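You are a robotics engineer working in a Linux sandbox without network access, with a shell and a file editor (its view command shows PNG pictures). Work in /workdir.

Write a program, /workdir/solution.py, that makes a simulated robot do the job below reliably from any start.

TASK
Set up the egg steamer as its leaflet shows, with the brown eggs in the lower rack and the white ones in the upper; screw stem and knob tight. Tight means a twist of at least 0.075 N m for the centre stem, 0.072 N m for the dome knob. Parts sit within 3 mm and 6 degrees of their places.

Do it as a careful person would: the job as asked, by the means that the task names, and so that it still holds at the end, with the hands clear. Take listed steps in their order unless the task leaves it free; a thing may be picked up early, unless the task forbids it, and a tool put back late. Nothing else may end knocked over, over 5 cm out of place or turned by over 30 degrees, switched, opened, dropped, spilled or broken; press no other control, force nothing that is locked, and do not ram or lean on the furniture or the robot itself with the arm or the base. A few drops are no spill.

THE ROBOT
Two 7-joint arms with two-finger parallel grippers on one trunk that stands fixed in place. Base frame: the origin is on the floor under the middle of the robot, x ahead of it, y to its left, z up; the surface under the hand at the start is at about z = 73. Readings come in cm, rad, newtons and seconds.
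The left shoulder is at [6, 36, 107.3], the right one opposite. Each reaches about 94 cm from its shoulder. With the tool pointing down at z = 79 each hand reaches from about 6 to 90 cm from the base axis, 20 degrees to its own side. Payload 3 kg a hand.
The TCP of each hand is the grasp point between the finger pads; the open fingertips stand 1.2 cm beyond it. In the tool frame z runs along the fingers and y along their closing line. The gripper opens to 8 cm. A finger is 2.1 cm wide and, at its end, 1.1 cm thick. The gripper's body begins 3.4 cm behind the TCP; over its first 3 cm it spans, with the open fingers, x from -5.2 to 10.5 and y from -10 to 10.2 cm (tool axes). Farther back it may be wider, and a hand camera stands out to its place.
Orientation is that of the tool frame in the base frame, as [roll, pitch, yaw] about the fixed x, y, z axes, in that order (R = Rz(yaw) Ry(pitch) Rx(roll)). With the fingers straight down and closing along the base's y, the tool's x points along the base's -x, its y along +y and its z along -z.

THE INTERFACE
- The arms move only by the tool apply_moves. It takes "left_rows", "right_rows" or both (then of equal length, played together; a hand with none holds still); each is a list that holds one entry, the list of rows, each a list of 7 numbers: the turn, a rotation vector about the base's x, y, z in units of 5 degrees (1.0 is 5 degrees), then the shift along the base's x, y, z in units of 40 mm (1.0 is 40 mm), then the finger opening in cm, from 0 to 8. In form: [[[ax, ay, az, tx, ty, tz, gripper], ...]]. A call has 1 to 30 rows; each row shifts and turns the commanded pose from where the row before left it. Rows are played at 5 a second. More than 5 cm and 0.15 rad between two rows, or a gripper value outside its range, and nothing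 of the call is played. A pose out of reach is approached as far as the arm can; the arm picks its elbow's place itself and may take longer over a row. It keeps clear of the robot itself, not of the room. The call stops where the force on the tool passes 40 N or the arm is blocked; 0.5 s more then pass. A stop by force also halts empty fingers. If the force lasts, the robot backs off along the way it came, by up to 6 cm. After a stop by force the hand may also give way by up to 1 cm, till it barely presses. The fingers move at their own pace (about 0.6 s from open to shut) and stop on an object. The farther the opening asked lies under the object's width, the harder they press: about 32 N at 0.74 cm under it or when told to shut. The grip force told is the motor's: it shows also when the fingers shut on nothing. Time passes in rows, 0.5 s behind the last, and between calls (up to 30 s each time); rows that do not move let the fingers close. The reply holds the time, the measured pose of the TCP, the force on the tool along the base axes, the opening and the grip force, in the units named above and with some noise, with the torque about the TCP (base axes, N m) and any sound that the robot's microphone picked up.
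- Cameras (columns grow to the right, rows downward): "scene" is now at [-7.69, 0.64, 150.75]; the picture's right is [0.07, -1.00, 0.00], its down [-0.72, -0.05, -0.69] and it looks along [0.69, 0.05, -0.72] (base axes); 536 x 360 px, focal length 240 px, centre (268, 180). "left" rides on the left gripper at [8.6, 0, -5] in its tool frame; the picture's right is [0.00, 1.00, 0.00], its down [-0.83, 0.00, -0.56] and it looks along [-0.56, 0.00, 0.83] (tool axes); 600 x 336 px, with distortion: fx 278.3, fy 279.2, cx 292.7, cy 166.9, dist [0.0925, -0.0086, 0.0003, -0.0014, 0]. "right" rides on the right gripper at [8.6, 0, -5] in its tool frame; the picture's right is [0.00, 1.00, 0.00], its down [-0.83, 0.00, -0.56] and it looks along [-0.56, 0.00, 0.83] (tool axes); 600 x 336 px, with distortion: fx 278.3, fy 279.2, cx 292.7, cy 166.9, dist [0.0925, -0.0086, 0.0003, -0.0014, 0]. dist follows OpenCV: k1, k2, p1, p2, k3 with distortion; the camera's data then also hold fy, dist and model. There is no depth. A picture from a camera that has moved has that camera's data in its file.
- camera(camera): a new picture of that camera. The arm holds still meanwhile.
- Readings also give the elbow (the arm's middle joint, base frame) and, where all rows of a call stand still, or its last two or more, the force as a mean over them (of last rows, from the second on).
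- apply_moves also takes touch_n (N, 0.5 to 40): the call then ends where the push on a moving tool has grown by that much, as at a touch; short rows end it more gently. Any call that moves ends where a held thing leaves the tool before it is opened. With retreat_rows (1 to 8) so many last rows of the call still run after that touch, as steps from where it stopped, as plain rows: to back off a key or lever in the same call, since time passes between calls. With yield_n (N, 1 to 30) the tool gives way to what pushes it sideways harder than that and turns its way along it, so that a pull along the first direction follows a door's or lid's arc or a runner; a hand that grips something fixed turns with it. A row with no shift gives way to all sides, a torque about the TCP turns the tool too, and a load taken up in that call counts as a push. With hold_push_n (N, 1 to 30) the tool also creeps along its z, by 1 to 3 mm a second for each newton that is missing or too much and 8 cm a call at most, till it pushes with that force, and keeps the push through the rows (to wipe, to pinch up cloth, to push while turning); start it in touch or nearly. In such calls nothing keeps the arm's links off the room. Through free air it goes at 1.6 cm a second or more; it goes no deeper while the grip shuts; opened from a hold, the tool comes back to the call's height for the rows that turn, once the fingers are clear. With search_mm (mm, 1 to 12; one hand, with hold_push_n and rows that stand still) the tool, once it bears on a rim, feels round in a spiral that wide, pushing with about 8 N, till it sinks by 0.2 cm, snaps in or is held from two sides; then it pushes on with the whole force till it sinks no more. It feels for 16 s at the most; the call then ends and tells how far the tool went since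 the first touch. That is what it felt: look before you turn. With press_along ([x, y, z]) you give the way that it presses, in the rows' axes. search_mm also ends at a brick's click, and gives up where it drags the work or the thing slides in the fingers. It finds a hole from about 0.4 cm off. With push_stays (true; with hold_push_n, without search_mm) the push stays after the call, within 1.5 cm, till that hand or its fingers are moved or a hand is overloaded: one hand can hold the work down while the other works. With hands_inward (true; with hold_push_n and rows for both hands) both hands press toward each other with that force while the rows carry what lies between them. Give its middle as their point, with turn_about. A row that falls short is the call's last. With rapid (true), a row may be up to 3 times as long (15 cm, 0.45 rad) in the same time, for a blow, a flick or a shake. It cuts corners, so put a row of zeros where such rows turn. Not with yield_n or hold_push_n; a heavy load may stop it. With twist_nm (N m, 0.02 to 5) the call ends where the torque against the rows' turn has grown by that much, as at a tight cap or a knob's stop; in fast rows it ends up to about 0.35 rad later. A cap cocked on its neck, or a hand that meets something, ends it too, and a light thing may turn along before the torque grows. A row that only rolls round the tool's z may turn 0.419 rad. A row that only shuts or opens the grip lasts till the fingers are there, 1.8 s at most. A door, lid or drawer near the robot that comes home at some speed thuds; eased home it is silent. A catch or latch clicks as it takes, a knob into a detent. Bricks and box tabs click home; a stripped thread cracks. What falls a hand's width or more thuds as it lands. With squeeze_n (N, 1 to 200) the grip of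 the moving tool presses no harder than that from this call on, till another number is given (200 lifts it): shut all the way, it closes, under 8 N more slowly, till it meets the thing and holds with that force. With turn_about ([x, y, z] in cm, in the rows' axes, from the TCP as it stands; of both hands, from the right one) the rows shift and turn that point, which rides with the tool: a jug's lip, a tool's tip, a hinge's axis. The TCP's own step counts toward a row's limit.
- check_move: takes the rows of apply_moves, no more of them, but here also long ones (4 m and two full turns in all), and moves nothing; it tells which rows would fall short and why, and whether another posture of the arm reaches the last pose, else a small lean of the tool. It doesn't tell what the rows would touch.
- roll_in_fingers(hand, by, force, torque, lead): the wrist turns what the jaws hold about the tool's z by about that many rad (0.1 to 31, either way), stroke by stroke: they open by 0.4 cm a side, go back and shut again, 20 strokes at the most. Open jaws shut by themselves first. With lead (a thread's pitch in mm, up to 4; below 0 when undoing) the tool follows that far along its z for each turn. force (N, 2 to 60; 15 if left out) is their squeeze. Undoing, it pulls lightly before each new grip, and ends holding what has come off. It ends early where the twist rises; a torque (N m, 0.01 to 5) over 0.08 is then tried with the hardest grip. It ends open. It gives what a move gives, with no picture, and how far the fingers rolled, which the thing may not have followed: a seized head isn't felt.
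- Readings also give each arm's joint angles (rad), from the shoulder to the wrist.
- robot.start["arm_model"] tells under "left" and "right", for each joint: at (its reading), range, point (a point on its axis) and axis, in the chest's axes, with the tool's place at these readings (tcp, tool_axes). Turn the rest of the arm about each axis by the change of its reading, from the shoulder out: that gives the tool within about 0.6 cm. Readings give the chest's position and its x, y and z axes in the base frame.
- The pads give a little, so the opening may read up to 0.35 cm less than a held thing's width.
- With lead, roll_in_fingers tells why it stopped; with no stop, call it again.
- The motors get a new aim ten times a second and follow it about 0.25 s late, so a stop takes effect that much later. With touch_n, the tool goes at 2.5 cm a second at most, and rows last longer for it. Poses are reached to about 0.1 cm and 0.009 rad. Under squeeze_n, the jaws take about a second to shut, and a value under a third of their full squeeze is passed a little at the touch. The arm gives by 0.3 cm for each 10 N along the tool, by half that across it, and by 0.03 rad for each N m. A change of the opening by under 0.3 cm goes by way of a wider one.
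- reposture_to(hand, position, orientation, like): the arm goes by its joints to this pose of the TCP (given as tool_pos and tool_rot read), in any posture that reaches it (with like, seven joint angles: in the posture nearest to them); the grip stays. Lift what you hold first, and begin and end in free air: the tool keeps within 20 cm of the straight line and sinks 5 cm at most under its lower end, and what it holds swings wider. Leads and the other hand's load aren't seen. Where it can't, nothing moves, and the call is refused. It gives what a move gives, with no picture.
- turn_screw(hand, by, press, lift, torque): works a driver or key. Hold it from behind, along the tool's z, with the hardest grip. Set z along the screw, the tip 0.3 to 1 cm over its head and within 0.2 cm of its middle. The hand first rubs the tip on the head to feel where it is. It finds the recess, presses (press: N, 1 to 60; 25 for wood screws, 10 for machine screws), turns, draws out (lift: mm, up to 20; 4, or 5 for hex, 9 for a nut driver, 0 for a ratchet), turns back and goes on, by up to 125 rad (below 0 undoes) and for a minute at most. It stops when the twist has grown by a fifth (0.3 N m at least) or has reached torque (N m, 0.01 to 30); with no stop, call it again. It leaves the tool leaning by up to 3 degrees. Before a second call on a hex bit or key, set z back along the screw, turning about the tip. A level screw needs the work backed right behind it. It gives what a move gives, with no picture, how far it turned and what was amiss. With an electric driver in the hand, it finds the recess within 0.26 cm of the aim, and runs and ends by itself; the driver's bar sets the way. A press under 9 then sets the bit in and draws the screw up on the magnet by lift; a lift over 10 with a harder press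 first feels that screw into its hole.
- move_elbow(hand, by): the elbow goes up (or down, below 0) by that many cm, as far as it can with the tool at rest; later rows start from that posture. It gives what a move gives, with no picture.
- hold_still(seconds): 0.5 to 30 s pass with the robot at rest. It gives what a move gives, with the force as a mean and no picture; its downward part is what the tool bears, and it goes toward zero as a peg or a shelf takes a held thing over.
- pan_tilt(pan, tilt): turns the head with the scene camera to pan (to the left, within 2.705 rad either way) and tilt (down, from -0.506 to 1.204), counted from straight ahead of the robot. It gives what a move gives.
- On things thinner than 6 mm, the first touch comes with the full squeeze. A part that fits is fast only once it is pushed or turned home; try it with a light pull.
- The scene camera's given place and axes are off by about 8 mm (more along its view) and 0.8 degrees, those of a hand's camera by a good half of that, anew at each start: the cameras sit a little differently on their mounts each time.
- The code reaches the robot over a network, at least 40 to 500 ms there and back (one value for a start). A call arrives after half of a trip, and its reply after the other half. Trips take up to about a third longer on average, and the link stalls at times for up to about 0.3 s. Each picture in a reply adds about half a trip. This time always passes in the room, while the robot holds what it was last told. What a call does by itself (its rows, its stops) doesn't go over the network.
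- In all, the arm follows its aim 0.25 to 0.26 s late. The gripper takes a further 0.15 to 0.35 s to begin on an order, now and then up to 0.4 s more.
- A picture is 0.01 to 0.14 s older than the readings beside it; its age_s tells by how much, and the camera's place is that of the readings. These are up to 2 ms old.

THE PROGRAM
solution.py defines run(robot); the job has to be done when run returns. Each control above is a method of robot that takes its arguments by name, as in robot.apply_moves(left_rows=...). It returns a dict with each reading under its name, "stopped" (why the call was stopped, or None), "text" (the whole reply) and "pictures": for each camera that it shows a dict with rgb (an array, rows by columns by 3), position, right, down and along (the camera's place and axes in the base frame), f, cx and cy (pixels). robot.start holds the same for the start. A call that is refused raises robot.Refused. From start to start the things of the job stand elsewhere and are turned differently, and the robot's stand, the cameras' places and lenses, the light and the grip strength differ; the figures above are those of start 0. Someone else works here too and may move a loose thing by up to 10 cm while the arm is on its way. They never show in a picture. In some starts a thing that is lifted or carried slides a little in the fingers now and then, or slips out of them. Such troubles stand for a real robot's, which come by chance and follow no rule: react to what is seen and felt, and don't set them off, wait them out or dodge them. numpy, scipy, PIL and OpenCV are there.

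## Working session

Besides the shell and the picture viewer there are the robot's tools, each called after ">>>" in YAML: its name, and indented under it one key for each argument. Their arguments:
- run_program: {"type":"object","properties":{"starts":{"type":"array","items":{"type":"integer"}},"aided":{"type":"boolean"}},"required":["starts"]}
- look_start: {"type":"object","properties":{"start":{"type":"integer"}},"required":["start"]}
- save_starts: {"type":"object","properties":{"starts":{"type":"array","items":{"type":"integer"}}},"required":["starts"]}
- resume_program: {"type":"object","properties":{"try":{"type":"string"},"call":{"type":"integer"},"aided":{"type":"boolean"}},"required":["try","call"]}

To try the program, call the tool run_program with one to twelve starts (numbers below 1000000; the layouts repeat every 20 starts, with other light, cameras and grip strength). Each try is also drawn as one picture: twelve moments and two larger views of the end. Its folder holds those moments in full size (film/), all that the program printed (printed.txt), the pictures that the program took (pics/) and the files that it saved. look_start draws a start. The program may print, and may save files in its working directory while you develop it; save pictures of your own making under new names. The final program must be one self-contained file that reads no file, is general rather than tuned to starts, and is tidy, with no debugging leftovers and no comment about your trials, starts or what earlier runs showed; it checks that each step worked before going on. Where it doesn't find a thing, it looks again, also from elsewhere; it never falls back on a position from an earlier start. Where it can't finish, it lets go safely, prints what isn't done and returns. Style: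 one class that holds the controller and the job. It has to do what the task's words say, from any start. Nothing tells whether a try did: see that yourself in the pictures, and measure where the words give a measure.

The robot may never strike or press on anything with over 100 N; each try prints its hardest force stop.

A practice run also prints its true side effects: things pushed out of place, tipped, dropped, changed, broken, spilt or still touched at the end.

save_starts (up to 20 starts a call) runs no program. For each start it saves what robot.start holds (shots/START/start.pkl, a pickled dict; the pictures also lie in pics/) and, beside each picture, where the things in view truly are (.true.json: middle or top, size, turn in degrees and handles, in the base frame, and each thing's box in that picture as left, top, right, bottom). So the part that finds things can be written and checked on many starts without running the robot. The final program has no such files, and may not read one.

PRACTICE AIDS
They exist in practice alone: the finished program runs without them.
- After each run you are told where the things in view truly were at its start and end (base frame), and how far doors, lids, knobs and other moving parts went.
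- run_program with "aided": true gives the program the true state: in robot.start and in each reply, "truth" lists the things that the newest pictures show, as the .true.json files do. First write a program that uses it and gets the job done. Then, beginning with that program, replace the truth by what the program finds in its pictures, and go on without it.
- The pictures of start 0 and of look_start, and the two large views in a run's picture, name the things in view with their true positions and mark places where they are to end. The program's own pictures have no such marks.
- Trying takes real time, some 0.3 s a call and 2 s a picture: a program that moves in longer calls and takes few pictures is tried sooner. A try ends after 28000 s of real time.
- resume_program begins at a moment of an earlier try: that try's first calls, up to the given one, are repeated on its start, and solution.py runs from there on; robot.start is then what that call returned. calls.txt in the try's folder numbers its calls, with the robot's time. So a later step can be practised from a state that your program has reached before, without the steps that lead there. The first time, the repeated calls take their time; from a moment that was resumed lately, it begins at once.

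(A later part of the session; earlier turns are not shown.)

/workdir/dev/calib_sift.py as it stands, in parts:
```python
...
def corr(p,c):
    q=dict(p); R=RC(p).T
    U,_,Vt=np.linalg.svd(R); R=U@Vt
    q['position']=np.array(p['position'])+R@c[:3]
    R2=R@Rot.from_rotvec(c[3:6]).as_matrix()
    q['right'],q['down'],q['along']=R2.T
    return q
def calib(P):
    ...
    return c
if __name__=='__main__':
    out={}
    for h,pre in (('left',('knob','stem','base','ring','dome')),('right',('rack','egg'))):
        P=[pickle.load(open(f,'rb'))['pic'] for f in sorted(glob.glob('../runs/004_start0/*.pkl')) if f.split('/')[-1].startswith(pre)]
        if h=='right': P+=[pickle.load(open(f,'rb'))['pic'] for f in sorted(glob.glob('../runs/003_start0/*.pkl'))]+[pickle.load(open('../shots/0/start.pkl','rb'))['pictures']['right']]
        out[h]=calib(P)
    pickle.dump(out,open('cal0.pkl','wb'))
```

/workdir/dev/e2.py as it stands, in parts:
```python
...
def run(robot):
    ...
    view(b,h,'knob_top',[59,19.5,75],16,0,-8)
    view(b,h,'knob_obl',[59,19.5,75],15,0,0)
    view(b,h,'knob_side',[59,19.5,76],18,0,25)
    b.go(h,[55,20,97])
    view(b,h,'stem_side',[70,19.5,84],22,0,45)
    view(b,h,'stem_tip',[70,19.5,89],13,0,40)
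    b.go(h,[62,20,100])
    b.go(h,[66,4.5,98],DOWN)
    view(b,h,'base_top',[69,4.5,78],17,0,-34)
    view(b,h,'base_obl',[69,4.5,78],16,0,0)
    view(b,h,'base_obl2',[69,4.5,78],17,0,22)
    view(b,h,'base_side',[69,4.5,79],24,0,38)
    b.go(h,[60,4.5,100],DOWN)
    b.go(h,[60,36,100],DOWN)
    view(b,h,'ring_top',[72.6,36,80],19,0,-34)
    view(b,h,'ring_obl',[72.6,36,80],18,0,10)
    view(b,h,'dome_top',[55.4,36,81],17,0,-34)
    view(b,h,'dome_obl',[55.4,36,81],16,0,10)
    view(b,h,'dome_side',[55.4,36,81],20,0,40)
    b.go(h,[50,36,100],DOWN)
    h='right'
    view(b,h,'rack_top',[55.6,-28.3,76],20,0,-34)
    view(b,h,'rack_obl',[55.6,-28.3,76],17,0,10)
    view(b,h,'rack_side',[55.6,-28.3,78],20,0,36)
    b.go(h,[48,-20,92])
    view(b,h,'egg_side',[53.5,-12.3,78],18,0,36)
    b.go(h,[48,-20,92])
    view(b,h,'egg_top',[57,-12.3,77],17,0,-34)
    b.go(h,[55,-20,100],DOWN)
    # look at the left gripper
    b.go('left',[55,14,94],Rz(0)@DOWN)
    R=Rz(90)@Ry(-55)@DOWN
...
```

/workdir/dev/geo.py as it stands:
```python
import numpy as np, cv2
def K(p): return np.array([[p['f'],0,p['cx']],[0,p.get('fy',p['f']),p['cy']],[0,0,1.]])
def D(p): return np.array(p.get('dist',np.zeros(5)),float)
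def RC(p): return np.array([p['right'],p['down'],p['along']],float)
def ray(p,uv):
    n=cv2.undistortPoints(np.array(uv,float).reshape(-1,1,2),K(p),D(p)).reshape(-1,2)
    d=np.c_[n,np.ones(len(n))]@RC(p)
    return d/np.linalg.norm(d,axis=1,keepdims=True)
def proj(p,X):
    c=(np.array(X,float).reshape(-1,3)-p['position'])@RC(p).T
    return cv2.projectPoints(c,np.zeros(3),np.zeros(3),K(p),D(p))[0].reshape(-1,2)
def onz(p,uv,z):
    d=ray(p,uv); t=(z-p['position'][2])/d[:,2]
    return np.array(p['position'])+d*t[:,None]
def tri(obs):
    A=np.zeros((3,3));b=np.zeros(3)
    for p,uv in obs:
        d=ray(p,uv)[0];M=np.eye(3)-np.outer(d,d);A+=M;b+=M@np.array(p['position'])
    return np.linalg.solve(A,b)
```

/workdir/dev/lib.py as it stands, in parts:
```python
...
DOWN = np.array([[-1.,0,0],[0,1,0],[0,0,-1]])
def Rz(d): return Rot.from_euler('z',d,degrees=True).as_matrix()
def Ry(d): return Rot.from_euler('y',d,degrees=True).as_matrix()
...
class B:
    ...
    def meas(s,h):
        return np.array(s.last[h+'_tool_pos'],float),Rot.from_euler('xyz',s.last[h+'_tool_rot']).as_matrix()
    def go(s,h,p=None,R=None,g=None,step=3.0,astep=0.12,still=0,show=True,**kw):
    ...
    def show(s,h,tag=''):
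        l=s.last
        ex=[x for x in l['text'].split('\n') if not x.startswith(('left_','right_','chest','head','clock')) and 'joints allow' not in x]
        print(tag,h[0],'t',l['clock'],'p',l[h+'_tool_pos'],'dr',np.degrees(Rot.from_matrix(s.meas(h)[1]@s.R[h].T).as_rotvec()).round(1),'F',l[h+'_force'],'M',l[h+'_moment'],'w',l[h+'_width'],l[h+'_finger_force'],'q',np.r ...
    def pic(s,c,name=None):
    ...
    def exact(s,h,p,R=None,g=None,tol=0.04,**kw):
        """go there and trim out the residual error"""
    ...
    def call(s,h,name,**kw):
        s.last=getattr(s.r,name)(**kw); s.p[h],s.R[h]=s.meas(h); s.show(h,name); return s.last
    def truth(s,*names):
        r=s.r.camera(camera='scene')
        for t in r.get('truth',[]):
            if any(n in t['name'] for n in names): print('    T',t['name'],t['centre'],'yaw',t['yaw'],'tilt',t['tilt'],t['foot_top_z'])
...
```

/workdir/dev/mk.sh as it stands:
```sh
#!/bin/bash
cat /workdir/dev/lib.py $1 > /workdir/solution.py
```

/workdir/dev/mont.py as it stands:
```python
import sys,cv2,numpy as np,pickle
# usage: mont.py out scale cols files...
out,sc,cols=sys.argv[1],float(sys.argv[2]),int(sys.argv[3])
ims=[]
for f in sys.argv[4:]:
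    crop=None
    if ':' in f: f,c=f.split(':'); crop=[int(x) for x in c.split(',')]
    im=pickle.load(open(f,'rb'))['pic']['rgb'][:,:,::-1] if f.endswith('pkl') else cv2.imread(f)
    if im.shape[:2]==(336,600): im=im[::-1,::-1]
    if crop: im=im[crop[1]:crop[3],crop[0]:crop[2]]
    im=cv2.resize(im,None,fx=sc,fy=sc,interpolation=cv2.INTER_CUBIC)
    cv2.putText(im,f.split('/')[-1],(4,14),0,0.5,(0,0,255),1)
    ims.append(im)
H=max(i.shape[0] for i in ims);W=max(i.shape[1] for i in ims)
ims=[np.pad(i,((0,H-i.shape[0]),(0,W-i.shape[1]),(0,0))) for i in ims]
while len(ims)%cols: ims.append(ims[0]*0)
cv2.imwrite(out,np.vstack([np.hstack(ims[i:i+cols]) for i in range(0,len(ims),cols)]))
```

```bash
cd /workdir; R=runs/005_start0; head -32 $R/printed.txt | cut -c1-260;  python3 dev/mont.py dev/v.png 1.2 2 $R/{held_l,held_r,down_r,roll0}.pkl
```

```text
 r t 1.5 p [55.05, -28.08, 101.92] dr [0.1 0.  0. ] F [1.3, 0.6, -0.2] M [-0.02, -0.02, 0.0] w 7.98 0.1 q [ 0.2 -0.1  0.   2.3  0.   0.9  0.2]  
 l t 2.9 p [62.15, 21.99, 102.12] dr [ 0.1  0.  -0. ] F [1.0, -0.2, 0.1] M [-0.02, -0.01, 0.0] w 8.01 0.0 q [ 0.1  0.1  0.1  2.  -0.   1.   0.3]  
 l t 4.9 p [55.74, 20.05, 95.89] dr [0. 0. 0.] F [0.3, 0.2, -0.7] M [-0.01, 0.0, -0.03] w 8.01 0.0 q [ 0.1  0.1  0.2  2.3 -0.   0.8  0.3]  
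 l t 8.3 p [61.58, 24.01, 96.89] dr [-0.1  0.2  0. ] F [0.2, 0.2, 0.3] M [-0.06, -0.01, 0.02] w 8.01 0.0 q [ 0.1  0.2  0.2  2.  -0.2  1.  -0.7]  
 l t 10.7 p [66.27, 16.21, 95.17] dr [-0.1  0.1  0.1] F [0.3, 0.2, -0.2] M [0.0, 0.01, 0.02] w 8.01 0.0 q [ 0.3  0.7  0.2  1.3 -0.4  1.6 -0.5]  
 l t 14.0 p [68.3, 20.05, 95.18] dr [-0.3  0.1  0.3] F [-0.6, -0.9, 0.0] M [-0.01, 0.02, -0.01] w 8.01 0.1 q [0.2 0.9 0.1 1.1 0.1 1.8 0.2]  
 l t 17.5 p [66.07, 23.69, 95.06] dr [-0.1 -0.   0.1] F [0.2, -0.2, 0.6] M [0.0, -0.01, 0.01] w 8.01 0.0 q [ 0.1  0.5 -0.   1.7  0.6  1.3  0.8]  
 l t 19.9 p [61.58, 15.85, 97.05] dr [-0.  -0.2  0.1] F [0.2, -0.9, 0.8] M [-0.01, -0.02, 0.03] w 8.01 0.0 q [ 0.3  0.3 -0.   2.   0.2  0.9  1.2]  
 l t 22.9 p [65.93, 24.04, 100.14] dr [ 0.   0.2 -0. ] F [0.0, -0.8, 0.4] M [0.03, 0.02, -0.01] w 8.01 0.1 q [0.2 0.3 0.  1.9 0.  1.  0.2]  
 r t 25.0 p [54.92, -19.93, 94.01] dr [-0. -0.  0.] F [0.1, -0.2, 1.0] M [-0.01, 0.0, 0.02] w 7.98 0.1 q [ 0.2  0.1  0.1  2.3 -0.   0.7  0.3]  
 r t 28.4 p [60.02, -16.72, 95.26] dr [-0.1  0.  -0. ] F [0.2, -0.2, -0.3] M [0.02, -0.01, -0.03] w 7.98 0.0 q [0.3 0.2 0.  2.1 0.2 0.9 1.2]  
 r t 30.8 p [64.08, -23.64, 93.07] dr [ 0.1 -0.3 -0.3] F [-0.6, 0.0, 0.5] M [0.0, 0.02, -0.01] w 7.98 0.0 q [0.  0.4 0.1 1.8 0.5 1.2 0.8]  
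 r t 34.1 p [66.2, -19.96, 93.13] dr [ 0.2 -0.   0.3] F [-0.5, 0.1, 0.3] M [0.01, -0.01, -0.01] w 7.98 0.1 q [0.1 0.8 0.1 1.2 0.  1.7 0.2]  
 r t 37.5 p [64.18, -16.36, 93.13] dr [ 0.2  0.1 -0.1] F [-0.4, -0.1, -0.2] M [-0.02, -0.04, 0.03] w 7.98 0.1 q [ 0.3  0.7  0.2  1.5 -0.4  1.6 -0.4]  
 r t 39.9 p [60.05, -23.42, 95.15] dr [-0.1 -0.  -0.2] F [0.3, -0.7, -0.2] M [0.0, 0.02, 0.02] w 7.98 0.1 q [ 0.   0.2  0.3  2.1 -0.2  1.  -0.6]  
 r t 42.1 p [60.11, -23.97, 100.04] dr [-0.   0.   0.1] F [-0.2, 0.3, -0.1] M [0.06, 0.04, 0.03] w 7.98 0.1 q [-0.1  0.1  0.3  2.1 -0.   0.9 -1.3]  
 r t 44.6 p [65.9, -7.66, 94.31] dr [-0.2  0.  -0.1] F [-0.7, -0.7, -0.7] M [-0.01, -0.02, 0.02] w 7.98 0.1 q [-0.   0.4  0.4  2.   0.3  0.5 -1.2]  
exact2 l t 50.4 p [69.98, 19.48, 92.98] dr [-0.1  0.  -0.1] F [-0.3, 1.1, 0.5] M [-0.02, -0.01, 0.02] w 4.0 0.2 q [ 0.2  0.5  0.   1.8 -0.   0.9  0.3]  
exact1 l t 53.3 p [69.99, 19.48, 87.59] dr [-0.1 -0.1 -0.1] F [-0.1, 0.4, 0.4] M [0.02, -0.02, -0.01] w 4.0 0.0 q [ 0.2  0.6  0.   1.8 -0.   0.8  0.3]  
 l t 55.9 p [69.99, 19.49, 87.56] dr [-0.1  0.  -0.1] F [-0.4, -0.3, 0.1] M [0.0, 0.04, 0.03] w 1.31 21.5 q [ 0.2  0.6  0.   1.8 -0.   0.8  0.3]  
 l t 58.1 p [69.99, 19.5, 94.64] dr [-0.1  0.  -0.1] F [0.5, -0.7, -1.3] M [0.0, 0.01, 0.0] w 1.31 21.6 q [ 0.2  0.5  0.   1.7 -0.   0.9  0.3]  
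exact2 l t 65.7 p [69.02, 4.58, 94.63] dr [0. 0. 0.] F [7.1, 12.3, 0.0] M [-0.87, 0.42, 0.51] w 1.31 21.4 q [-0.2  0.9  0.9  1.5 -0.7  1.2  0.8]  
    T steamer base [69.0, 4.5, 77.0] yaw -90.0 tilt 0 [74.2, 79.9]
    T centre stem [69.0, 4.6, 89.6] yaw -90.0 tilt 0 [81.5, 97.6]
 l t 68.5 p [69.05, 4.5, 94.26] dr [0. 0. 0.] F [0.1, 1.2, 1.2] M [-0.1, 0.0, 0.0] w 1.31 21.2 q [-0.2  0.9  0.9  1.5 -0.7  1.2  0.8] stopped in row 4 (left hand): the force on the tool changed by as much as was asked (hand on the other arm); the commanded pos
    T steamer base [69.0, 4.5, 77.0] yaw -90.0 tilt 0 [74.2, 79.9]
    T centre stem [69.0, 4.4, 89.2] yaw -90.0 tilt 1 [81.2, 97.3]
roll_in_fingers l t 84.7 p [69.14, 4.54, 94.04] dr [0. 0. 0.] F [0.1, 1.6, 0.1] M [0.03, 0.03, 0.01] w 0.52 16.8 q [-0.2  0.9  1.   1.5 -0.7  1.1  0.7] the grip shut on nothing ['fingers rolled: 0.192', 'strokes: 1', 'stopped: the grip shut on nothing']
    T steamer base [69.0, 4.5, 77.1] yaw -90.0 tilt 0 [74.2, 79.9]
    T centre stem [69.0, 4.6, 87.3] yaw -98.0 tilt 0 [79.2, 95.3]
_joint angles: [-0.045, 0.431, 0.464, 1.986, 0.358, 0.52, -1.234]
right_elbow: [25.84, -32.97, 132.86]
```

View /workdir/dev/v.png

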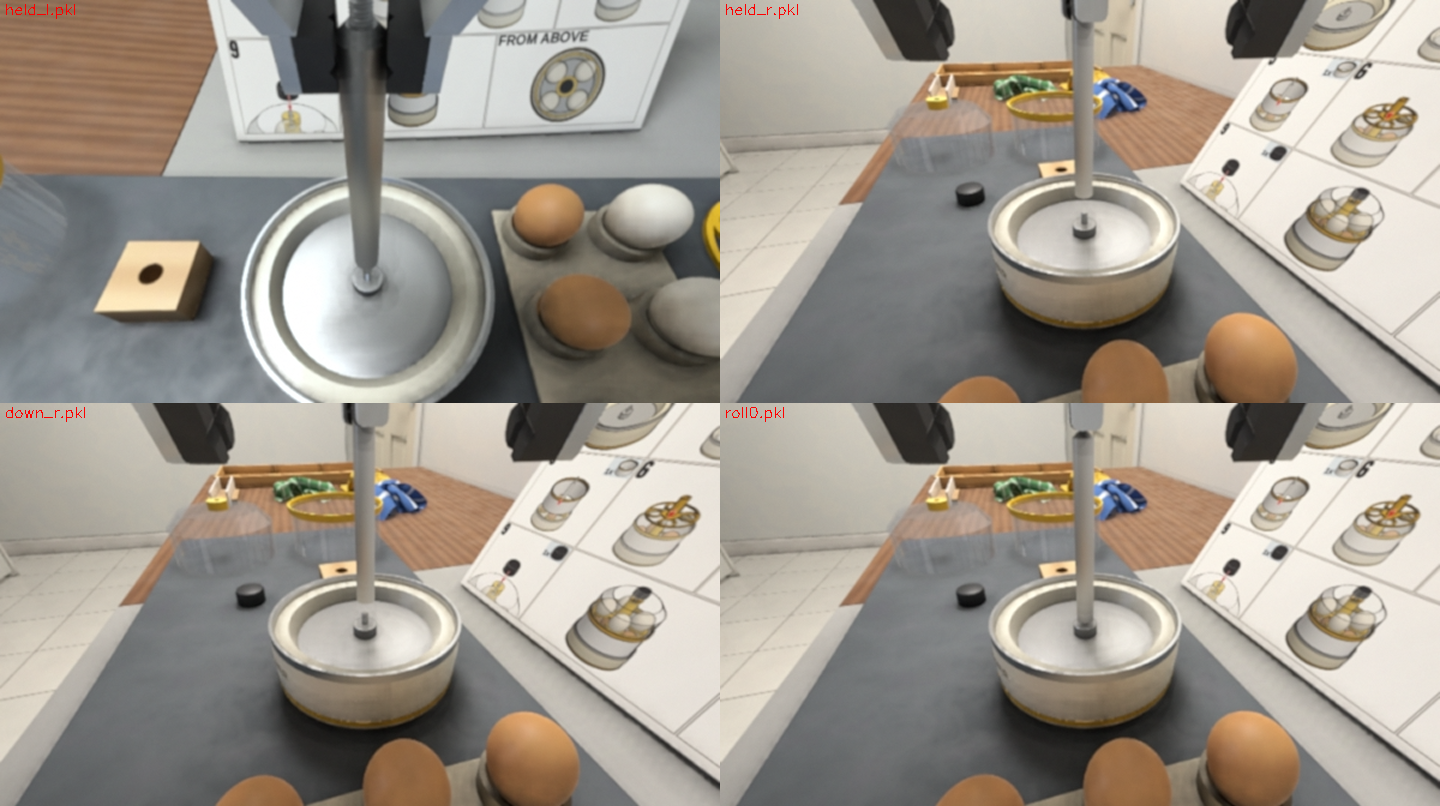

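```bash
cd /workdir/dev; cat > c2.py <<'E'
from calib_sift import *
L=lambda pat:[pickle.load(open(f,'rb'))['pic'] for f in sorted(glob.glob(pat))]
out={}
out['left']=calib(L('../runs/005_start0/cl*.pkl')); out['right']=calib(L('../runs/005_start0/cr*.pkl'))
out['left']=calib(L('../runs/005_start0/cl*.pkl')+L('../runs/004_start0/[ksbd]*.pkl')+L('../runs/004_start0/ri*.pkl'))
out['right']=calib(L('../runs/005_start0/cr*.pkl')+L('../runs/004_start0/ra*.pkl')+L('../runs/004_start0/e*.pkl'))
pickle.dump(out,open('cal0.pkl','wb'))
E
python3 c2.py
cat > prof.py <<'E'
from calib_sift import *
from scipy.ndimage import map_coordinates
cal=pickle.load(open('cal0.pkl','rb'))
def L(h,*fs): return [corr(pickle.load(open('../runs/'+f+'.pkl','rb'))['pic'],cal[h]) for f in fs]
def prof(P,c,rs,zs,S=60):
    out=np.zeros((len(zs),len(rs)))
    th=np.linspace(0,2*np.pi,90,endpoint=False)
    for p in P:
        im=cv2.GaussianBlur(p['rgb'].astype(np.float32),(0,0),0.5)
        g=np.sqrt((cv2.Scharr(im,-1,1,0)**2+cv2.Scharr(im,-1,0,1)**2).sum(2))/32
        g=np.sqrt(g)
        for k,z in enumerate(zs):
            X=np.stack([c[0]+rs[:,None]*np.cos(th),c[1]+rs[:,None]*np.sin(th),z+0*rs[:,None]*th],-1)
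            uv=proj(p,X).astype(np.float32).reshape(len(rs),-1,2)
            out[k]+=cv2.remap(g,uv[...,0],uv[...,1],cv2.INTER_LINEAR).mean(1)
    out=(out-out.min())/(out.max()-out.min())
    im=cv2.applyColorMap((out**1.5*255).astype(np.uint8),cv2.COLORMAP_INFERNO)[::-1]
    sc=S*(rs[1]-rs[0]); im=cv2.resize(im,None,fx=sc,fy=sc,interpolation=cv2.INTER_CUBIC)
    for z in np.arange(np.ceil(zs[0]),zs[-1]):
        y=int((zs[-1]-z)*S+sc/2); cv2.line(im,(0,y),(im.shape[1],y),(90,90,90),1); cv2.putText(im,str(int(z)),(0,y),0,0.4,(255,255,255))
    for r in np.arange(np.ceil(rs[0]),rs[-1]):
        x=int((r-rs[0])*S+sc/2); cv2.line(im,(x,0),(x,im.shape[0]),(90,90,90),1); cv2.putText(im,str(int(r)),(x,12),0,0.4,(255,255,255))
    from scipy.ndimage import maximum_filter
    pk=np.argwhere((out==maximum_filter(out,7))&(out>0.45))
    print([(round(float(rs[j]),2),round(float(zs[i]),2),round(float(out[i,j]),2)) for i,j in pk])
    return im
if __name__=='__main__':
    rs=np.arange(0.1,8,0.04); zs=np.arange(73.8,83,0.04)
    a='004_start0/'
    ims=[prof(L('left',a+'base_top',a+'base_obl',a+'base_obl2',a+'base_side'),(69,4.5),rs,zs),
     prof(L('left',a+'ring_top',a+'ring_obl',a+'dome_obl'),(72.6,36),rs,zs),
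     prof(L('left',a+'dome_top',a+'dome_obl',a+'dome_side'),(55.4,36),rs,zs),
     prof(L('right',a+'rack_top',a+'rack_obl',a+'rack_side'),(55.6,-28.3),rs,zs)]
    cv2.imwrite('v.png',np.vstack([np.hstack(ims[:2]),np.hstack(ims[2:])]))
E
python3 prof.py
```

```text
312 inl 122 med 0.19921114865236722 c [-0.1928  0.1712  0.9771 -0.0014  0.0058  0.0075]
441 inl 66 med 0.5158957179684669 c [ 4.78400e-01 -1.11650e+00 -2.52356e+01  2.13000e-02 -5.20000e-03
  1.85000e-02]
4125 inl 1747 med 0.17442179092536586 c [-0.2926  0.0601  0.295  -0.0046  0.0085 -0.0007]
1581 inl 242 med 0.43544518033464225 c [-0.6457 -1.2717 -0.2303 -0.0131  0.0254 -0.0035]
[(0.1, 73.96, 0.48), (0.1, 74.16, 0.48), (0.14, 75.8, 0.57), (0.46, 76.84, 0.67), (0.1, 77.08, 0.61), (0.98, 77.8, 0.63), (0.38, 77.88, 0.52), (5.62, 77.88, 0.7), (0.1, 78.08, 0.58), (7.7, 78.12, 0.55), (0.1, 78.36, 0.69), (0.98, 78.76, 0.69), (0.1, 78.88, 0.96), (7.46, 79.12, 0.74), (6.18, 79.24, 0.88), (7.14, 79.28, 0.86), (0.1, 79.36, 0.88), (7.74, 79.44, 0.7), (6.06, 79.64, 0.57), (0.1, 79.68, 0.88), (5.78, 79.76, 0.53), (7.22, 79.76, 0.77), (6.82, 79.84, 0.55), (7.38, 79.96, 0.77), (7.62, 79.96, 1.0), (6.14, 80.12, 0.54), (6.62, 80.24, 0.53), (6.46, 80.32, 0.53), (5.74, 80.36, 0.53), (6.26, 80.44, 0.53), (0.7, 80.84, 0.46), (0.1, 80.96, 0.48), (1.34, 81.2, 0.45), (1.78, 81.36, 0.5), (1.38, 81.52, 0.45), (0.1, 82.0, 0.46)]
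[(0.1, 77.2, 0.47), (7.74, 78.6, 0.49), (7.98, 78.92, 0.51), (7.82, 79.24, 0.5), (7.98, 80.08, 0.58), (7.18, 80.2, 0.78), (6.94, 80.92, 0.85), (7.7, 81.0, 0.81), (7.34, 81.24, 0.89), (7.58, 81.36, 1.0)]
[(0.38, 80.88, 0.63), (0.1, 81.0, 0.5), (0.38, 81.4, 0.46), (1.5, 81.44, 0.55), (1.46, 81.92, 0.48), (0.1, 82.2, 0.81), (0.38, 82.24, 0.77), (0.34, 82.56, 1.0), (1.42, 82.56, 0.85), (0.1, 82.88, 0.85), (1.38, 82.96, 0.49)]
[(0.82, 73.8, 0.59), (2.18, 73.8, 0.52), (6.38, 74.12, 0.68), (0.82, 74.2, 0.54), (2.02, 74.28, 0.55), (6.14, 74.32, 0.68), (2.78, 74.4, 0.59), (6.9, 74.48, 0.67), (2.46, 74.56, 0.63), (6.5, 74.56, 0.76), (1.98, 74.88, 0.56), (6.06, 74.88, 0.67), (4.78, 75.44, 0.47), (2.3, 75.52, 0.48), (4.1, 75.52, 0.48), (3.86, 75.76, 0.5), (6.14, 75.8, 0.47), (2.54, 75.84, 0.46), (1.82, 76.08, 0.5), (5.58, 76.24, 0.46), (2.22, 76.36, 0.48), (1.78, 76.44, 0.51), (5.94, 76.44, 0.5), (2.22, 76.52, 0.48), (5.46, 76.64, 0.45), (5.82, 76.8, 0.5), (5.34, 76.96, 0.47), (5.7, 77.28, 0.51), (2.18, 77.44, 0.45), (5.46, 78.0, 0.5), (1.7, 78.04, 0.51), (5.02, 78.12, 0.47), (5.42, 78.32, 0.5), (2.14, 78.36, 0.55), (4.86, 78.48, 0.47), (2.54, 78.52, 0.49), (1.74, 78.6, 0.5), (2.14, 78.8, 0.55), (1.62, 79.16, 0.51), (4.58, 79.2, 0.47), (2.1, 79.28, 0.51), (4.5, 79.48, 0.48), (4.78, 79.48, 0.49), (2.5, 79.52, 0.48), (4.98, 79.64, 0.47), (0.1, 79.68, 0.57), (2.06, 79.76, 0.52), (4.66, 79.84, 0.5), (0.38, 79.88, 0.54), (2.46, 79.92, 0.5), (4.38, 79.92, 0.46), (0.1, 80.08, 0.71), (4.58, 80.08, 0.48), (1.98, 80.12, 0.54), (0.1, 80.44, 0.76), (1.06, 80.44, 0.79), (1.58, 80.52, 0.67), (0.34, 80.6, 0.85), (1.06, 80.6, 0.79), (1.9, 80.76, 0.56), (0.1, 80.8, 1.0), (1.58, 80.88, 0.62), (0.1, 81.08, 0.77), (1.1, 81.16, 0.59), (1.06, 81.6, 0.58), (1.62, 81.68, 0.54), (1.9, 81.76, 0.53), (1.58, 81.88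, 0.53), (1.06, 82.04, 0.62), (2.34, 82.08, 0.47), (0.18, 82.24, 0.8), (1.86, 82.32, 0.45), (1.94, 82.48, 0.46)]
```

View /workdir/dev/v.png

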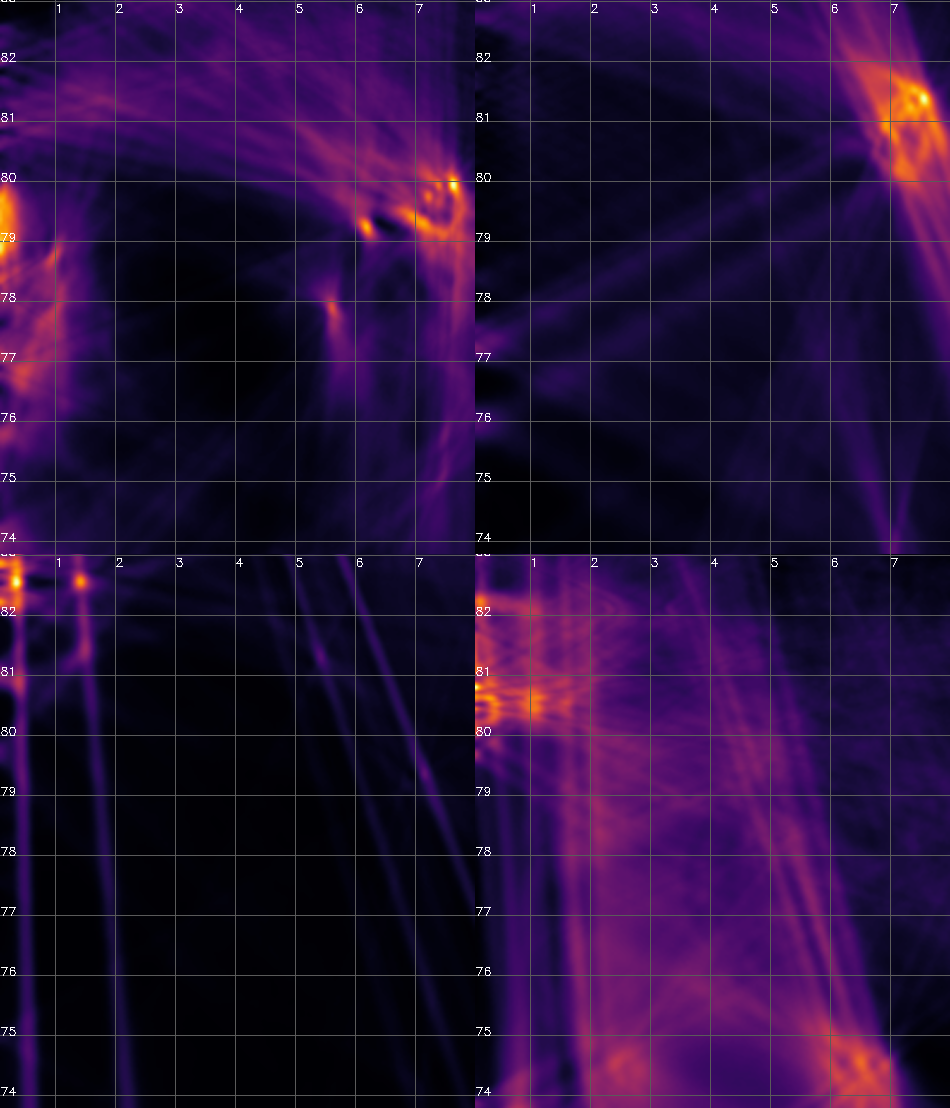

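```bash
cd /workdir
cat > dev/e4.py <<'E'
def TR(yaw,tilt): return Rz(yaw)@Ry(-tilt)@DOWN
def run(robot):
    b=B(robot)
    h='left'
    b.go('right',[55,-28,102])
    b.exact(h,[70,19.5,93],DOWN,g=4)
    b.exact(h,[70,19.5,87.6],step=1.5)
    b.go(h,g=0,still=3,squeeze_n=25)
    b.go(h,b.p[h]+[0,0,7],step=1)
    b.exact(h,[69,4.5,94.2],step=2)
    b.truth('stem','base')
    b.go(h,b.p[h]+[0,0,-4],step=0.25,touch_n=4)
    b.truth('stem','base')
    for i in range(3):
        r=b.call(h,'roll_in_fingers',hand=h,by=25,force=15,torque=0.1,lead=1.0)
        b.truth('stem','base')
    b.go(h,g=4,squeeze_n=200)
    b.go(h,b.p[h]+[0,0,8])
    b.go(h,[60,30,100],DOWN)
E
dev/mk.sh dev/e4.py
```

```text
(no output)
```

>>> run_program:
  starts: [0]
  aided: true

```text
start 0: the program ran to its end; ended at 144 s after 26 calls; force stops 0; side effects: none; picture: runs/006_start0/film.png
truly, at the start (base frame, cm): steamer base middle [69.0, 4.5, 77.0], turned -90.0 degrees; egg rack middle [72.4, -28.3, 77.4], turned -90.0 degrees; brown egg middle [53.5, -8.9, 77.4], turned -90.0 degrees; brown egg middle [60.5, -8.9, 77.4], turned -90.0 degrees; brown egg middle [67.5, -8.9, 77.4], turned -90.0 degrees; brown egg middle [74.5, -8.9, 77.4], turned -90.0 degrees; egg rack middle [55.6, -28.3, 77.4], turned -90.0 degrees; white egg middle [53.5, -15.7, 77.4], turned -90.0 degrees; white egg middle [60.5, -15.7, 77.4], turned -90.0 degrees; white egg middle [67.5, -15.7, 77.4], turned -90.0 degrees; white egg middle [74.5, -15.7, 77.4], turned -90.0 degrees; riser ring middle [72.6, 36.0, 77.7], turned -90.0 degrees; steamer dome middle [55.4, 36.0, 78.3], turned -90.0 degrees; centre stem middle [70.0, 19.5, 82.5], turned -90.0 degrees; dome knob middle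 [59.0, 19.5, 75.2], turned -90.0 degrees; pulp egg holder middle [64.0, -12.3, 75.1], turned -90.0 degrees
truly, at the end (base frame, cm): steamer base middle [69.0, 4.5, 77.0], turned -90.0 degrees; egg rack middle [72.4, -28.3, 77.4], turned -90.0 degrees; brown egg middle [53.5, -8.9, 77.4], turned -90.0 degrees; brown egg middle [60.5, -8.9, 77.4], turned -90.0 degrees; brown egg middle [67.5, -8.9, 77.4], turned -90.0 degrees; brown egg middle [74.5, -8.9, 77.4], turned -90.0 degrees; egg rack middle [55.6, -28.3, 77.4], turned -90.0 degrees; white egg middle [53.5, -15.7, 77.4], turned -90.0 degrees; white egg middle [60.5, -15.7, 77.4], turned -90.0 degrees; white egg middle [67.5, -15.7, 77.4], turned -90.0 degrees; white egg middle [74.5, -15.7, 77.4], turned -90.0 degrees; riser ring middle [72.6, 36.0, 77.7], turned -90.0 degrees; steamer dome middle [55.4, 36.0, 78.3], turned -90.0 degrees; centre stem middle [69.0, 4.5, 86.9], turned -83.0 degrees; dome knob middle [59.0, 19.5, 75.2], turned -90.0 degrees; stem holder middle [70.0, 19.5, 75.6], turned -90.0 degrees
dr [ 0.2 -0.1  0. ] F [0.0, -0.3, -0.5] M [0.0, 0.01, -0.01] w 1.28 21.0 q [ 0.3  0.6  0.2  1.5 -0.1  1.   0.5]  
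    T steamer base [69.0, 4.5, 77.0] yaw -90.0 tilt 0 [74.2, 79.9]
    T centre stem [69.0, 4.5, 89.0] yaw -90.0 tilt 0 [81.0, 97.1]
 l t 25.4 p [68.92, 4.49, 92.39] dr [0. 0. 0.] F [-2.6, 1.2, 0.1] M [0.02, -0.03, -0.02] w 1.28 21.7 q [ 0.3  0.6  0.2  1.6 -0.1  1.   0.5] stopped in row 8 (left hand): the force on the tool changed by as much as was asked; the commanded pose now lies on the row's line, as far along as the tool got ["stopped in row 8 (left hand): the force on the tool changed by as much as was asked; the commanded pose now lies on the row's line, as far along as the tool got"]
    T steamer base [69.0, 4.5, 77.1] yaw -90.0 tilt 0 [74.2, 79.9]
    T centre stem [69.0, 4.5, 87.3] yaw -90.0 tilt 0 [79.2, 95.3]
roll_in_fingers l t 88.7 p [69.03, 4.5, 92.18] dr [0. 0. 0.] F [0.1, -1.1, -0.4] M [-0.01, -0.02, 0.02] w 2.19 0.1 q [-0.1  0.8  0.8  1.5 -0.6  1.1 -3.4]  ['fingers rolled: 19.897', 'strokes: 7']
    T steamer base [69.0, 4.5, 77.0] yaw -90.0 tilt 0 [74.2, 79.9]
    T centre stem [69.0, 4.5, 86.9] yaw -147.0 tilt 0 [78.9, 95.0]
roll_in_fingers l t 123.9 p [69.01, 4.5, 92.08] dr [0. 0. 0.] F [-0.5, 0.2, 0.2] M [-0.02, 0.02, 0.02] w 2.19 0.0 q [ 0.1  0.7  0.4  1.5 -0.3  1.  -1.6] the twist at the wrist rose to the torque asked for ['fingers rolled: 5.009', 'strokes: 4', 'stopped: the twist at the wrist rose to the torque asked for']
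    T steamer base [69.0, 4.5, 77.0] yaw -90.0 tilt 0 [74.2, 79.9]
    T centre stem [69.0, 4.5, 86.9] yaw -83.0 tilt 0 [78.8, 94.9]
roll_in_fingers l t 136.4 p [68.99, 4.49, 92.07] dr [0. 0. 0.] F [-0.3, -0.7, 0.3] M [0.0, -0.02, 0.02] w 2.19 0.1 q [ 0.1  0.7  0.5  1.5 -0.3  1.  -1.7] the twist at the wrist rose to the torque asked for ['fingers rolled: 0.035', 'strokes: 2', 'stopped: the twist at the wrist rose to the torque asked for']
    T steamer base [69.0, 4.5, 77.0] yaw -90.0 tilt 0 [74.2, 79.9]
    T centre stem [69.0, 4.5, 86.9] yaw -83.0 tilt 0 [78.8, 94.9]
 l t 138.1 p [68.99, 4.49, 92.07] dr [0. 0. 0.] F [0.8, -0.7, -0.1] M [0.04, 0.0, -0.01] w 3.98 0.0 q [ 0.1  0.7  0.5  1.5 -0.3  1.  -1.7]  
 l t 139.5 p [68.91, 4.54, 100.08] dr [-0.   0.   0.1] F [0.3, -1.3, 0.1] M [0.0, 0.02, -0.04] w 3.98 0.1 q [ 0.1  0.6  0.5  1.5 -0.3  1.2 -1.7]  
 l t 144.3 p [60.06, 30.04, 100.01] dr [-0.2  0.1  0.3] F [-0.7, 0.3, -0.3] M [-0.01, -0.04, 0.03] w 3.98 0.1 q [-0.   0.1  0.1  2.2 -0.   0.9  0.1]
```

```bash
cd /workdir; R=$(ls -d runs/* | tail -1); head -12 $R/printed.txt | cut -c1-400; cat $R/calls.txt | tail -12
```

```text
 r t 1.5 p [55.06, -28.05, 101.94] dr [ 0.1  0.1 -0. ] F [1.3, 0.7, -0.2] M [-0.03, -0.01, 0.01] w 7.98 0.1 q [ 0.2 -0.1  0.   2.3  0.   0.9  0.2]  
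exact2 l t 6.2 p [69.98, 19.53, 93.01] dr [0.1 0.1 0.1] F [-0.4, 0.2, -0.1] M [-0.02, -0.01, 0.01] w 4.0 0.0 q [ 0.1  0.5  0.1  1.8 -0.1  0.9  0.3]  
exact2 l t 11.6 p [69.89, 19.51, 87.63] dr [ 0.3 -0.1 -0.1] F [-0.5, 0.3, -0.2] M [0.0, 0.0, -0.05] w 4.0 0.1 q [ 0.1  0.6  0.1  1.8 -0.1  0.8  0.3]  
 l t 14.1 p [69.9, 19.47, 87.62] dr [ 0.   0.  -0.1] F [-0.6, 0.4, 0.4] M [-0.02, -0.01, -0.03] w 1.28 21.1 q [ 0.1  0.6  0.1  1.8 -0.1  0.8  0.3]  
 l t 16.4 p [69.97, 19.53, 94.54] dr [ 0.   0.  -0.1] F [0.8, -0.2, -0.5] M [0.0, 0.02, -0.01] w 1.28 21.2 q [ 0.1  0.5  0.1  1.8 -0.1  0.9  0.3]  
exact2 l t 22.5 p [68.93, 4.54, 94.14] dr [ 0.2 -0.1  0. ] F [0.0, -0.3, -0.5] M [0.0, 0.01, -0.01] w 1.28 21.0 q [ 0.3  0.6  0.2  1.5 -0.1  1.   0.5]  
    T steamer base [69.0, 4.5, 77.0] yaw -90.0 tilt 0 [74.2, 79.9]
    T centre stem [69.0, 4.5, 89.0] yaw -90.0 tilt 0 [81.0, 97.1]
 l t 25.4 p [68.92, 4.49, 92.39] dr [0. 0. 0.] F [-2.6, 1.2, 0.1] M [0.02, -0.03, -0.02] w 1.28 21.7 q [ 0.3  0.6  0.2  1.6 -0.1  1.   0.5] stopped in row 8 (left hand): the force on the tool changed by as much as was asked; the commanded pose now lies on the row's line, as far along as the tool got ["stopped in row 8 (left hand): the force on the tool changed by as much as was asked; the commande
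    T steamer base [69.0, 4.5, 77.1] yaw -90.0 tilt 0 [74.2, 79.9]
    T centre stem [69.0, 4.5, 87.3] yaw -90.0 tilt 0 [79.2, 95.3]
roll_in_fingers l t 88.7 p [69.03, 4.5, 92.18] dr [0. 0. 0.] F [0.1, -1.1, -0.4] M [-0.01, -0.02, 0.02] w 2.19 0.1 q [-0.1  0.8  0.8  1.5 -0.6  1.1 -3.4]  ['fingers rolled: 19.897', 'strokes: 7']
15 22.8 s camera
16 25.4 s apply_moves
17 25.7 s camera
18 88.7 s roll_in_fingers
19 89.0 s camera
20 123.9 s roll_in_fingers
21 124.2 s camera
22 136.4 s roll_in_fingers
23 136.7 s camera
24 138.1 s apply_moves
25 139.5 s apply_moves
26 144.3 s apply_moves
```

```bash
cd /workdir; python3 - <<'E'
s=open('/workdir/dev/lib.py').read()
s=s.replace("and 'joints allow' not in x]","and 'joints allow' not in x and not (l['stopped'] and l['stopped'] in x)]").replace("l['stopped'] or '',","(l['stopped'] or '')[:110],")
open('/workdir/dev/lib.py','w').write(s)
E
cat > dev/e5.py <<'E'
def run(robot):
    b=B(robot); b.q=False
    h='right'
    p=np.array([60,-24,95.])
    b.go(h,p,DOWN)
    for i in range(3): 
        b.last=robot.hold_still(seconds=0.5); b.show(h,'still')
    for d in ([.05,0,0],[.05,0,0],[.05,0,0],[-.05,0,0],[-.05,0,0],[-.05,0,0],[0,.1,0],[0,-.1,0],[0,0,0],[0,0,0]):
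        b.go(h,b.p[h]+d,show=False); print(d,(b.p[h]-p).round(2),(b.meas(h)[0]-p).round(2))
    h='left'
    b.go(h,g=0,still=4,squeeze_n=60)
    R0=b.meas(h)[1]
    for i in range(26):
        b.go(h,R=Rz(-4 if i<12 else -10)@b.R[h],still=5,show=False)
        l=b.last
        print(i,np.degrees(Rot.from_matrix(b.meas(h)[1]@R0.T).as_rotvec()).round(1),l['left_moment'],l['left_finger_force'],[x for x in l['text'].split('\n') if not x.startswith(('left_','right_','chest','head','clock')) and 'joints allow' not in x], [t['yaw'] for t in robot.camera(camera='scene')['truth'] if 'stem' in t['name'] and 'hold' not in t['name'] or 'base' in t['name']] if i%2==0 else '')
    print(b.last['text'])
    print(robot.hold_still(seconds=2)['text'])
E
dev/mk.sh dev/e5.py
```

```text
(no output)
```

>>> resume_program:
  try: "006_start0"
  call: 21
  aided: true

```text
start 0: the program ran to its end; ended at 197 s after 55 calls; force stops 0; side effects: steamer stem is still touched; picture: runs/007_start0/film.png
truly, at the start (base frame, cm): steamer base middle [69.0, 4.5, 77.0], turned -90.0 degrees; egg rack middle [72.4, -28.3, 77.4], turned -90.0 degrees; brown egg middle [53.5, -8.9, 77.4], turned -90.0 degrees; brown egg middle [60.5, -8.9, 77.4], turned -90.0 degrees; brown egg middle [67.5, -8.9, 77.4], turned -90.0 degrees; brown egg middle [74.5, -8.9, 77.4], turned -90.0 degrees; egg rack middle [55.6, -28.3, 77.4], turned -90.0 degrees; white egg middle [53.5, -15.7, 77.4], turned -90.0 degrees; white egg middle [60.5, -15.7, 77.4], turned -90.0 degrees; white egg middle [67.5, -15.7, 77.4], turned -90.0 degrees; white egg middle [74.5, -15.7, 77.4], turned -90.0 degrees; riser ring middle [72.6, 36.0, 77.7], turned -90.0 degrees; steamer dome middle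 [55.4, 36.0, 78.3], turned -90.0 degrees; centre stem middle [70.0, 19.5, 82.5], turned -90.0 degrees; dome knob middle [59.0, 19.5, 75.2], turned -90.0 degrees; pulp egg holder middle [64.0, -12.3, 75.1], turned -90.0 degrees
truly, at the end (base frame, cm): steamer base middle [69.2, 4.1, 77.2], turned -96.0 degrees; egg rack middle [72.4, -28.3, 77.4], turned -90.0 degrees; brown egg middle [53.5, -8.9, 77.4], turned -90.0 degrees; brown egg middle [60.5, -8.9, 77.4], turned -90.0 degrees; brown egg middle [67.5, -8.9, 77.4], turned -90.0 degrees; brown egg middle [74.5, -8.9, 77.4], turned -90.0 degrees; egg rack middle [55.6, -28.3, 77.4], turned -90.0 degrees; white egg middle [53.5, -15.7, 77.4], turned -90.0 degrees; white egg middle [60.5, -15.7, 77.4], turned -90.0 degrees; white egg middle [67.5, -15.7, 77.4], turned -90.0 degrees; white egg middle [74.5, -15.7, 77.4], turned -90.0 degrees; riser ring middle [72.6, 36.0, 77.7], turned -90.0 degrees; steamer dome middle [55.4, 36.0, 78.3], turned -90.0 degrees; centre stem middle [69.1, 4.3, 87.0], turned -96.0 degrees; dome knob middle [59.0, 19.5, 75.2], turned -90.0 degrees; slate grey board middle [64.0, 4.5, 73.6], turned -90.0 degrees
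rm can: row 1 (row 1: joint 7 at its end (1 is at the shoulder); short by 0.0 cm and 0.087 rad)'] [-96.0, -96.0]
23 [ 3.000e-01 -1.000e-01 -1.373e+02] [-0.06, -0.02, 0.0] 32.3 ['left hand out of reach, approached as far as the arm can: row 1 (row 1: joint 7 at its end (1 is at the shoulder); short by 0.1 cm and 0.087 rad)'] 
24 [ 3.000e-01 -1.000e-01 -1.373e+02] [-0.05, -0.04, 0.02] 32.0 ['left hand out of reach, approached as far as the arm can: row 1 (row 1: joint 7 at its end (1 is at the shoulder); short by 0.0 cm and 0.087 rad)'] [-96.0, -96.0]
25 [ 3.000e-01 -1.000e-01 -1.373e+02] [-0.04, -0.06, 0.04] 32.2 ['left hand out of reach, approached as far as the arm can: row 1 (row 1: joint 7 at its end (1 is at the shoulder); short by 0.0 cm and 0.087 rad)'] 
clock: 194.4
left_tool_pos: [69.01, 4.35, 92.21]
left_tool_rot: [-3.133, 0.0, -1.553]
left_force: [2.7, -3.6, 3.6]
left_moment: [-0.04, -0.06, 0.04]
left_width: 1.25
left_finger_force: 32.2
left_joint angles: [-0.41, 1.524, 1.648, 1.456, -1.541, 1.648, -3.648]
left_elbow: [38.19, 40.94, 109.47]
left hand out of reach, approached as far as the arm can: row 1 (row 1: joint 7 at its end (1 is at the shoulder); short by 0.0 cm and 0.087 rad)
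right_tool_pos: [59.95, -24.03, 95.01]
right_tool_rot: [-3.141, 0.0, 3.142]
right_force: [-0.1, 1.1, 1.0]
right_moment: [0.0, 0.03, -0.03]
right_width: 7.98
right_finger_force: 0.0
right_joint angles: [0.182, 0.171, 0.038, 2.187, -0.009, 0.785, 0.225]
right_elbow: [19.39, -33.49, 137.27]
left joints allow a turn about the tool's z of: [0.0, -5.76]
chest position: [-0.0, -0.02, 107.3]
chest axes: [[1.0, 0.0, 0.0], [0.0, 1.0, 0.0001], [0.0, -0.0001, 1.0]]
head pan, tilt: [0.073, 0.81]
clock: 197.2
left_tool_pos: [69.01, 4.35, 92.2]
left_tool_rot: [-3.133, 0.0, -1.553]
left_force: [3.0, -4.2, 3.3]
left_mean force: [3.04, -3.95, 3.49]
left_moment: [-0.06, -0.03, 0.04]
left_width: 1.25
left_finger_force: 31.8
left_joint angles: [-0.41, 1.524, 1.648, 1.456, -1.541, 1.648, -3.648]
left_elbow: [38.19, 40.94, 109.47]
right_tool_pos: [59.95, -24.03, 95.01]
right_tool_rot: [-3.141, 0.0, 3.142]
right_force: [0.5, -0.8, -0.5]
right_mean force: [0.05, 0.1, -0.18]
right_moment: [-0.03, -0.03, 0.03]
right_width: 7.98
right_finger_force: 0.0
right_joint angles: [0.182, 0.171, 0.038, 2.187, -0.009, 0.785, 0.225]
right_elbow: [19.39, -33.49, 137.27]
chest position: [-0.0, -0.02, 107.3]
chest axes: [[1.0, 0.0, 0.0], [0.0, 1.0, 0.0001], [0.0, -0.0001, 1.0]]
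head pan, tilt: [0.073, 0.81]
```

```bash
cd /workdir; R=$(ls -d runs/* | tail -1); head -42 $R/printed.txt | cut -c1-200
```

```text
 r t 125.4 p [59.99, -23.98, 95.05] dr [-0.   0.1  0. ] F [0.6, 0.1, 0.0] M [0.0, 0.01, -0.03] w 7.98 0.1 q   
still r t 126.7 p [59.95, -24.0, 95.04] dr [-0. -0.  0.] F [0.2, 1.2, 0.3] M [0.0, -0.02, -0.01] w 7.98 0.0 q   
still r t 128.0 p [59.95, -24.0, 95.04] dr [-0. -0.  0.] F [-0.4, -1.4, -0.2] M [0.0, 0.02, 0.0] w 7.98 0.0 q   
still r t 129.2 p [59.95, -24.0, 95.04] dr [-0. -0.  0.] F [-0.4, -0.2, -0.2] M [0.01, -0.01, -0.01] w 7.98 0.0 q   
[0.05, 0, 0] [0.05 0.   0.  ] [-0.05  0.    0.04]
[0.05, 0, 0] [0.1 0.  0. ] [ 0.06 -0.02  0.02]
[0.05, 0, 0] [0.15 0.   0.  ] [ 0.05 -0.01  0.01]
[-0.05, 0, 0] [0.1 0.  0. ] [ 0.05 -0.01  0.01]
[-0.05, 0, 0] [0.05 0.   0.  ] [ 0.05 -0.01  0.01]
[-0.05, 0, 0] [0. 0. 0.] [-0.05 -0.03  0.02]
[0, 0.1, 0] [0.  0.1 0. ] [-0.04  0.1   0.05]
[0, -0.1, 0] [0. 0. 0.] [-0.06 -0.01  0.03]
[0, 0, 0] [0. 0. 0.] [-0.06  0.    0.04]
[0, 0, 0] [0. 0. 0.] [-0.06  0.    0.03]
 l t 141.2 p [69.01, 4.46, 92.02] dr [0. 0. 0.] F [0.3, 0.1, 0.1] M [0.0, -0.02, 0.0] w 1.25 32.0 q   
0 [-0.  -0.  -3.8] [0.01, -0.01, 0.14] 32.1 [] [-90.0, -87.0]
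1 [ 0.1 -0.1 -7.7] [0.01, 0.0, 0.11] 32.3 [] 
2 [ -0.   -0.2 -11.6] [-0.03, 0.01, 0.11] 32.0 [] [-90.0, -90.0]
3 [ -0.   -0.2 -15.8] [0.05, -0.02, 0.07] 31.8 [] 
4 [ -0.   -0.2 -19.9] [-0.05, 0.03, 0.02] 31.8 [] [-90.0, -90.0]
5 [  0.   -0.2 -23.8] [0.05, -0.02, 0.04] 32.0 [] 
6 [  0.   -0.3 -27.8] [0.0, 0.0, 0.01] 31.7 [] [-90.0, -90.0]
7 [  0.1  -0.3 -32. ] [0.0, 0.0, 0.04] 32.4 [] 
8 [ -0.1  -0.1 -35.9] [-0.03, 0.02, 0.14] 31.8 [] [-90.0, -90.0]
9 [ -0.1  -0.1 -39.6] [-0.01, 0.01, 0.18] 32.6 [] 
10 [ -0.1  -0.2 -43.8] [-0.02, 0.01, 0.18] 32.5 [] [-90.0, -90.0]
11 [ -0.   -0.2 -47.7] [-0.03, -0.02, 0.07] 32.1 [] 
12 [ -0.1  -0.2 -58. ] [0.02, -0.04, -0.03] 32.2 [] [-90.0, -90.0]
13 [ -0.   -0.3 -67.6] [-0.05, -0.05, 0.15] 32.0 [] 
14 [  0.2  -0.3 -77.9] [-0.03, 0.02, 0.1] 31.8 [] [-90.0, -90.0]
15 [  0.   -0.4 -88.1] [-0.08, 0.03, -0.04] 31.6 [] 
16 [  0.3  -0.2 -97.7] [-0.01, 0.01, 0.15] 31.8 [] [-90.0, -90.0]
17 [  -0.    -0.3 -107.7] [0.0, 0.05, 0.04] 31.9 [] 
18 [ 1.000e-01 -1.000e-01 -1.179e+02] [0.02, 0.06, -0.02] 32.2 [] [-90.0, -90.0]
19 [ 1.000e-01 -0.000e+00 -1.279e+02] [-0.01, -0.02, 0.11] 31.9 [] 
20 [   0.4   -0.3 -137.3] [-0.09, -0.07, 0.01] 32.0 [] [-96.0, -96.0]
21 [   0.3   -0.3 -137.3] [-0.05, -0.07, -0.03] 31.9 ['left hand out of reach, approached as far as the arm can: row 1 (row 1: joint 7 at its end (1 is at the shoulder); short by 0.0 cm and 0.087 rad)
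22 [   0.3   -0.3 -137.3] [-0.06, -0.02, -0.03] 32.2 ['left hand out of reach, approached as far as the arm can: row 1 (row 1: joint 7 at its end (1 is at the shoulder); short by 0.0 cm and 0.087 rad)
23 [ 3.000e-01 -1.000e-01 -1.373e+02] [-0.06, -0.02, 0.0] 32.3 ['left hand out of reach, approached as far as the arm can: row 1 (row 1: joint 7 at its end (1 is at the shoulder); short by 0.1 cm and 
24 [ 3.000e-01 -1.000e-01 -1.373e+02] [-0.05, -0.04, 0.02] 32.0 ['left hand out of reach, approached as far as the arm can: row 1 (row 1: joint 7 at its end (1 is at the shoulder); short by 0.0 cm and
25 [ 3.000e-01 -1.000e-01 -1.373e+02] [-0.04, -0.06, 0.04] 32.2 ['left hand out of reach, approached as far as the arm can: row 1 (row 1: joint 7 at its end (1 is at the shoulder); short by 0.0 cm and
clock: 194.4
```

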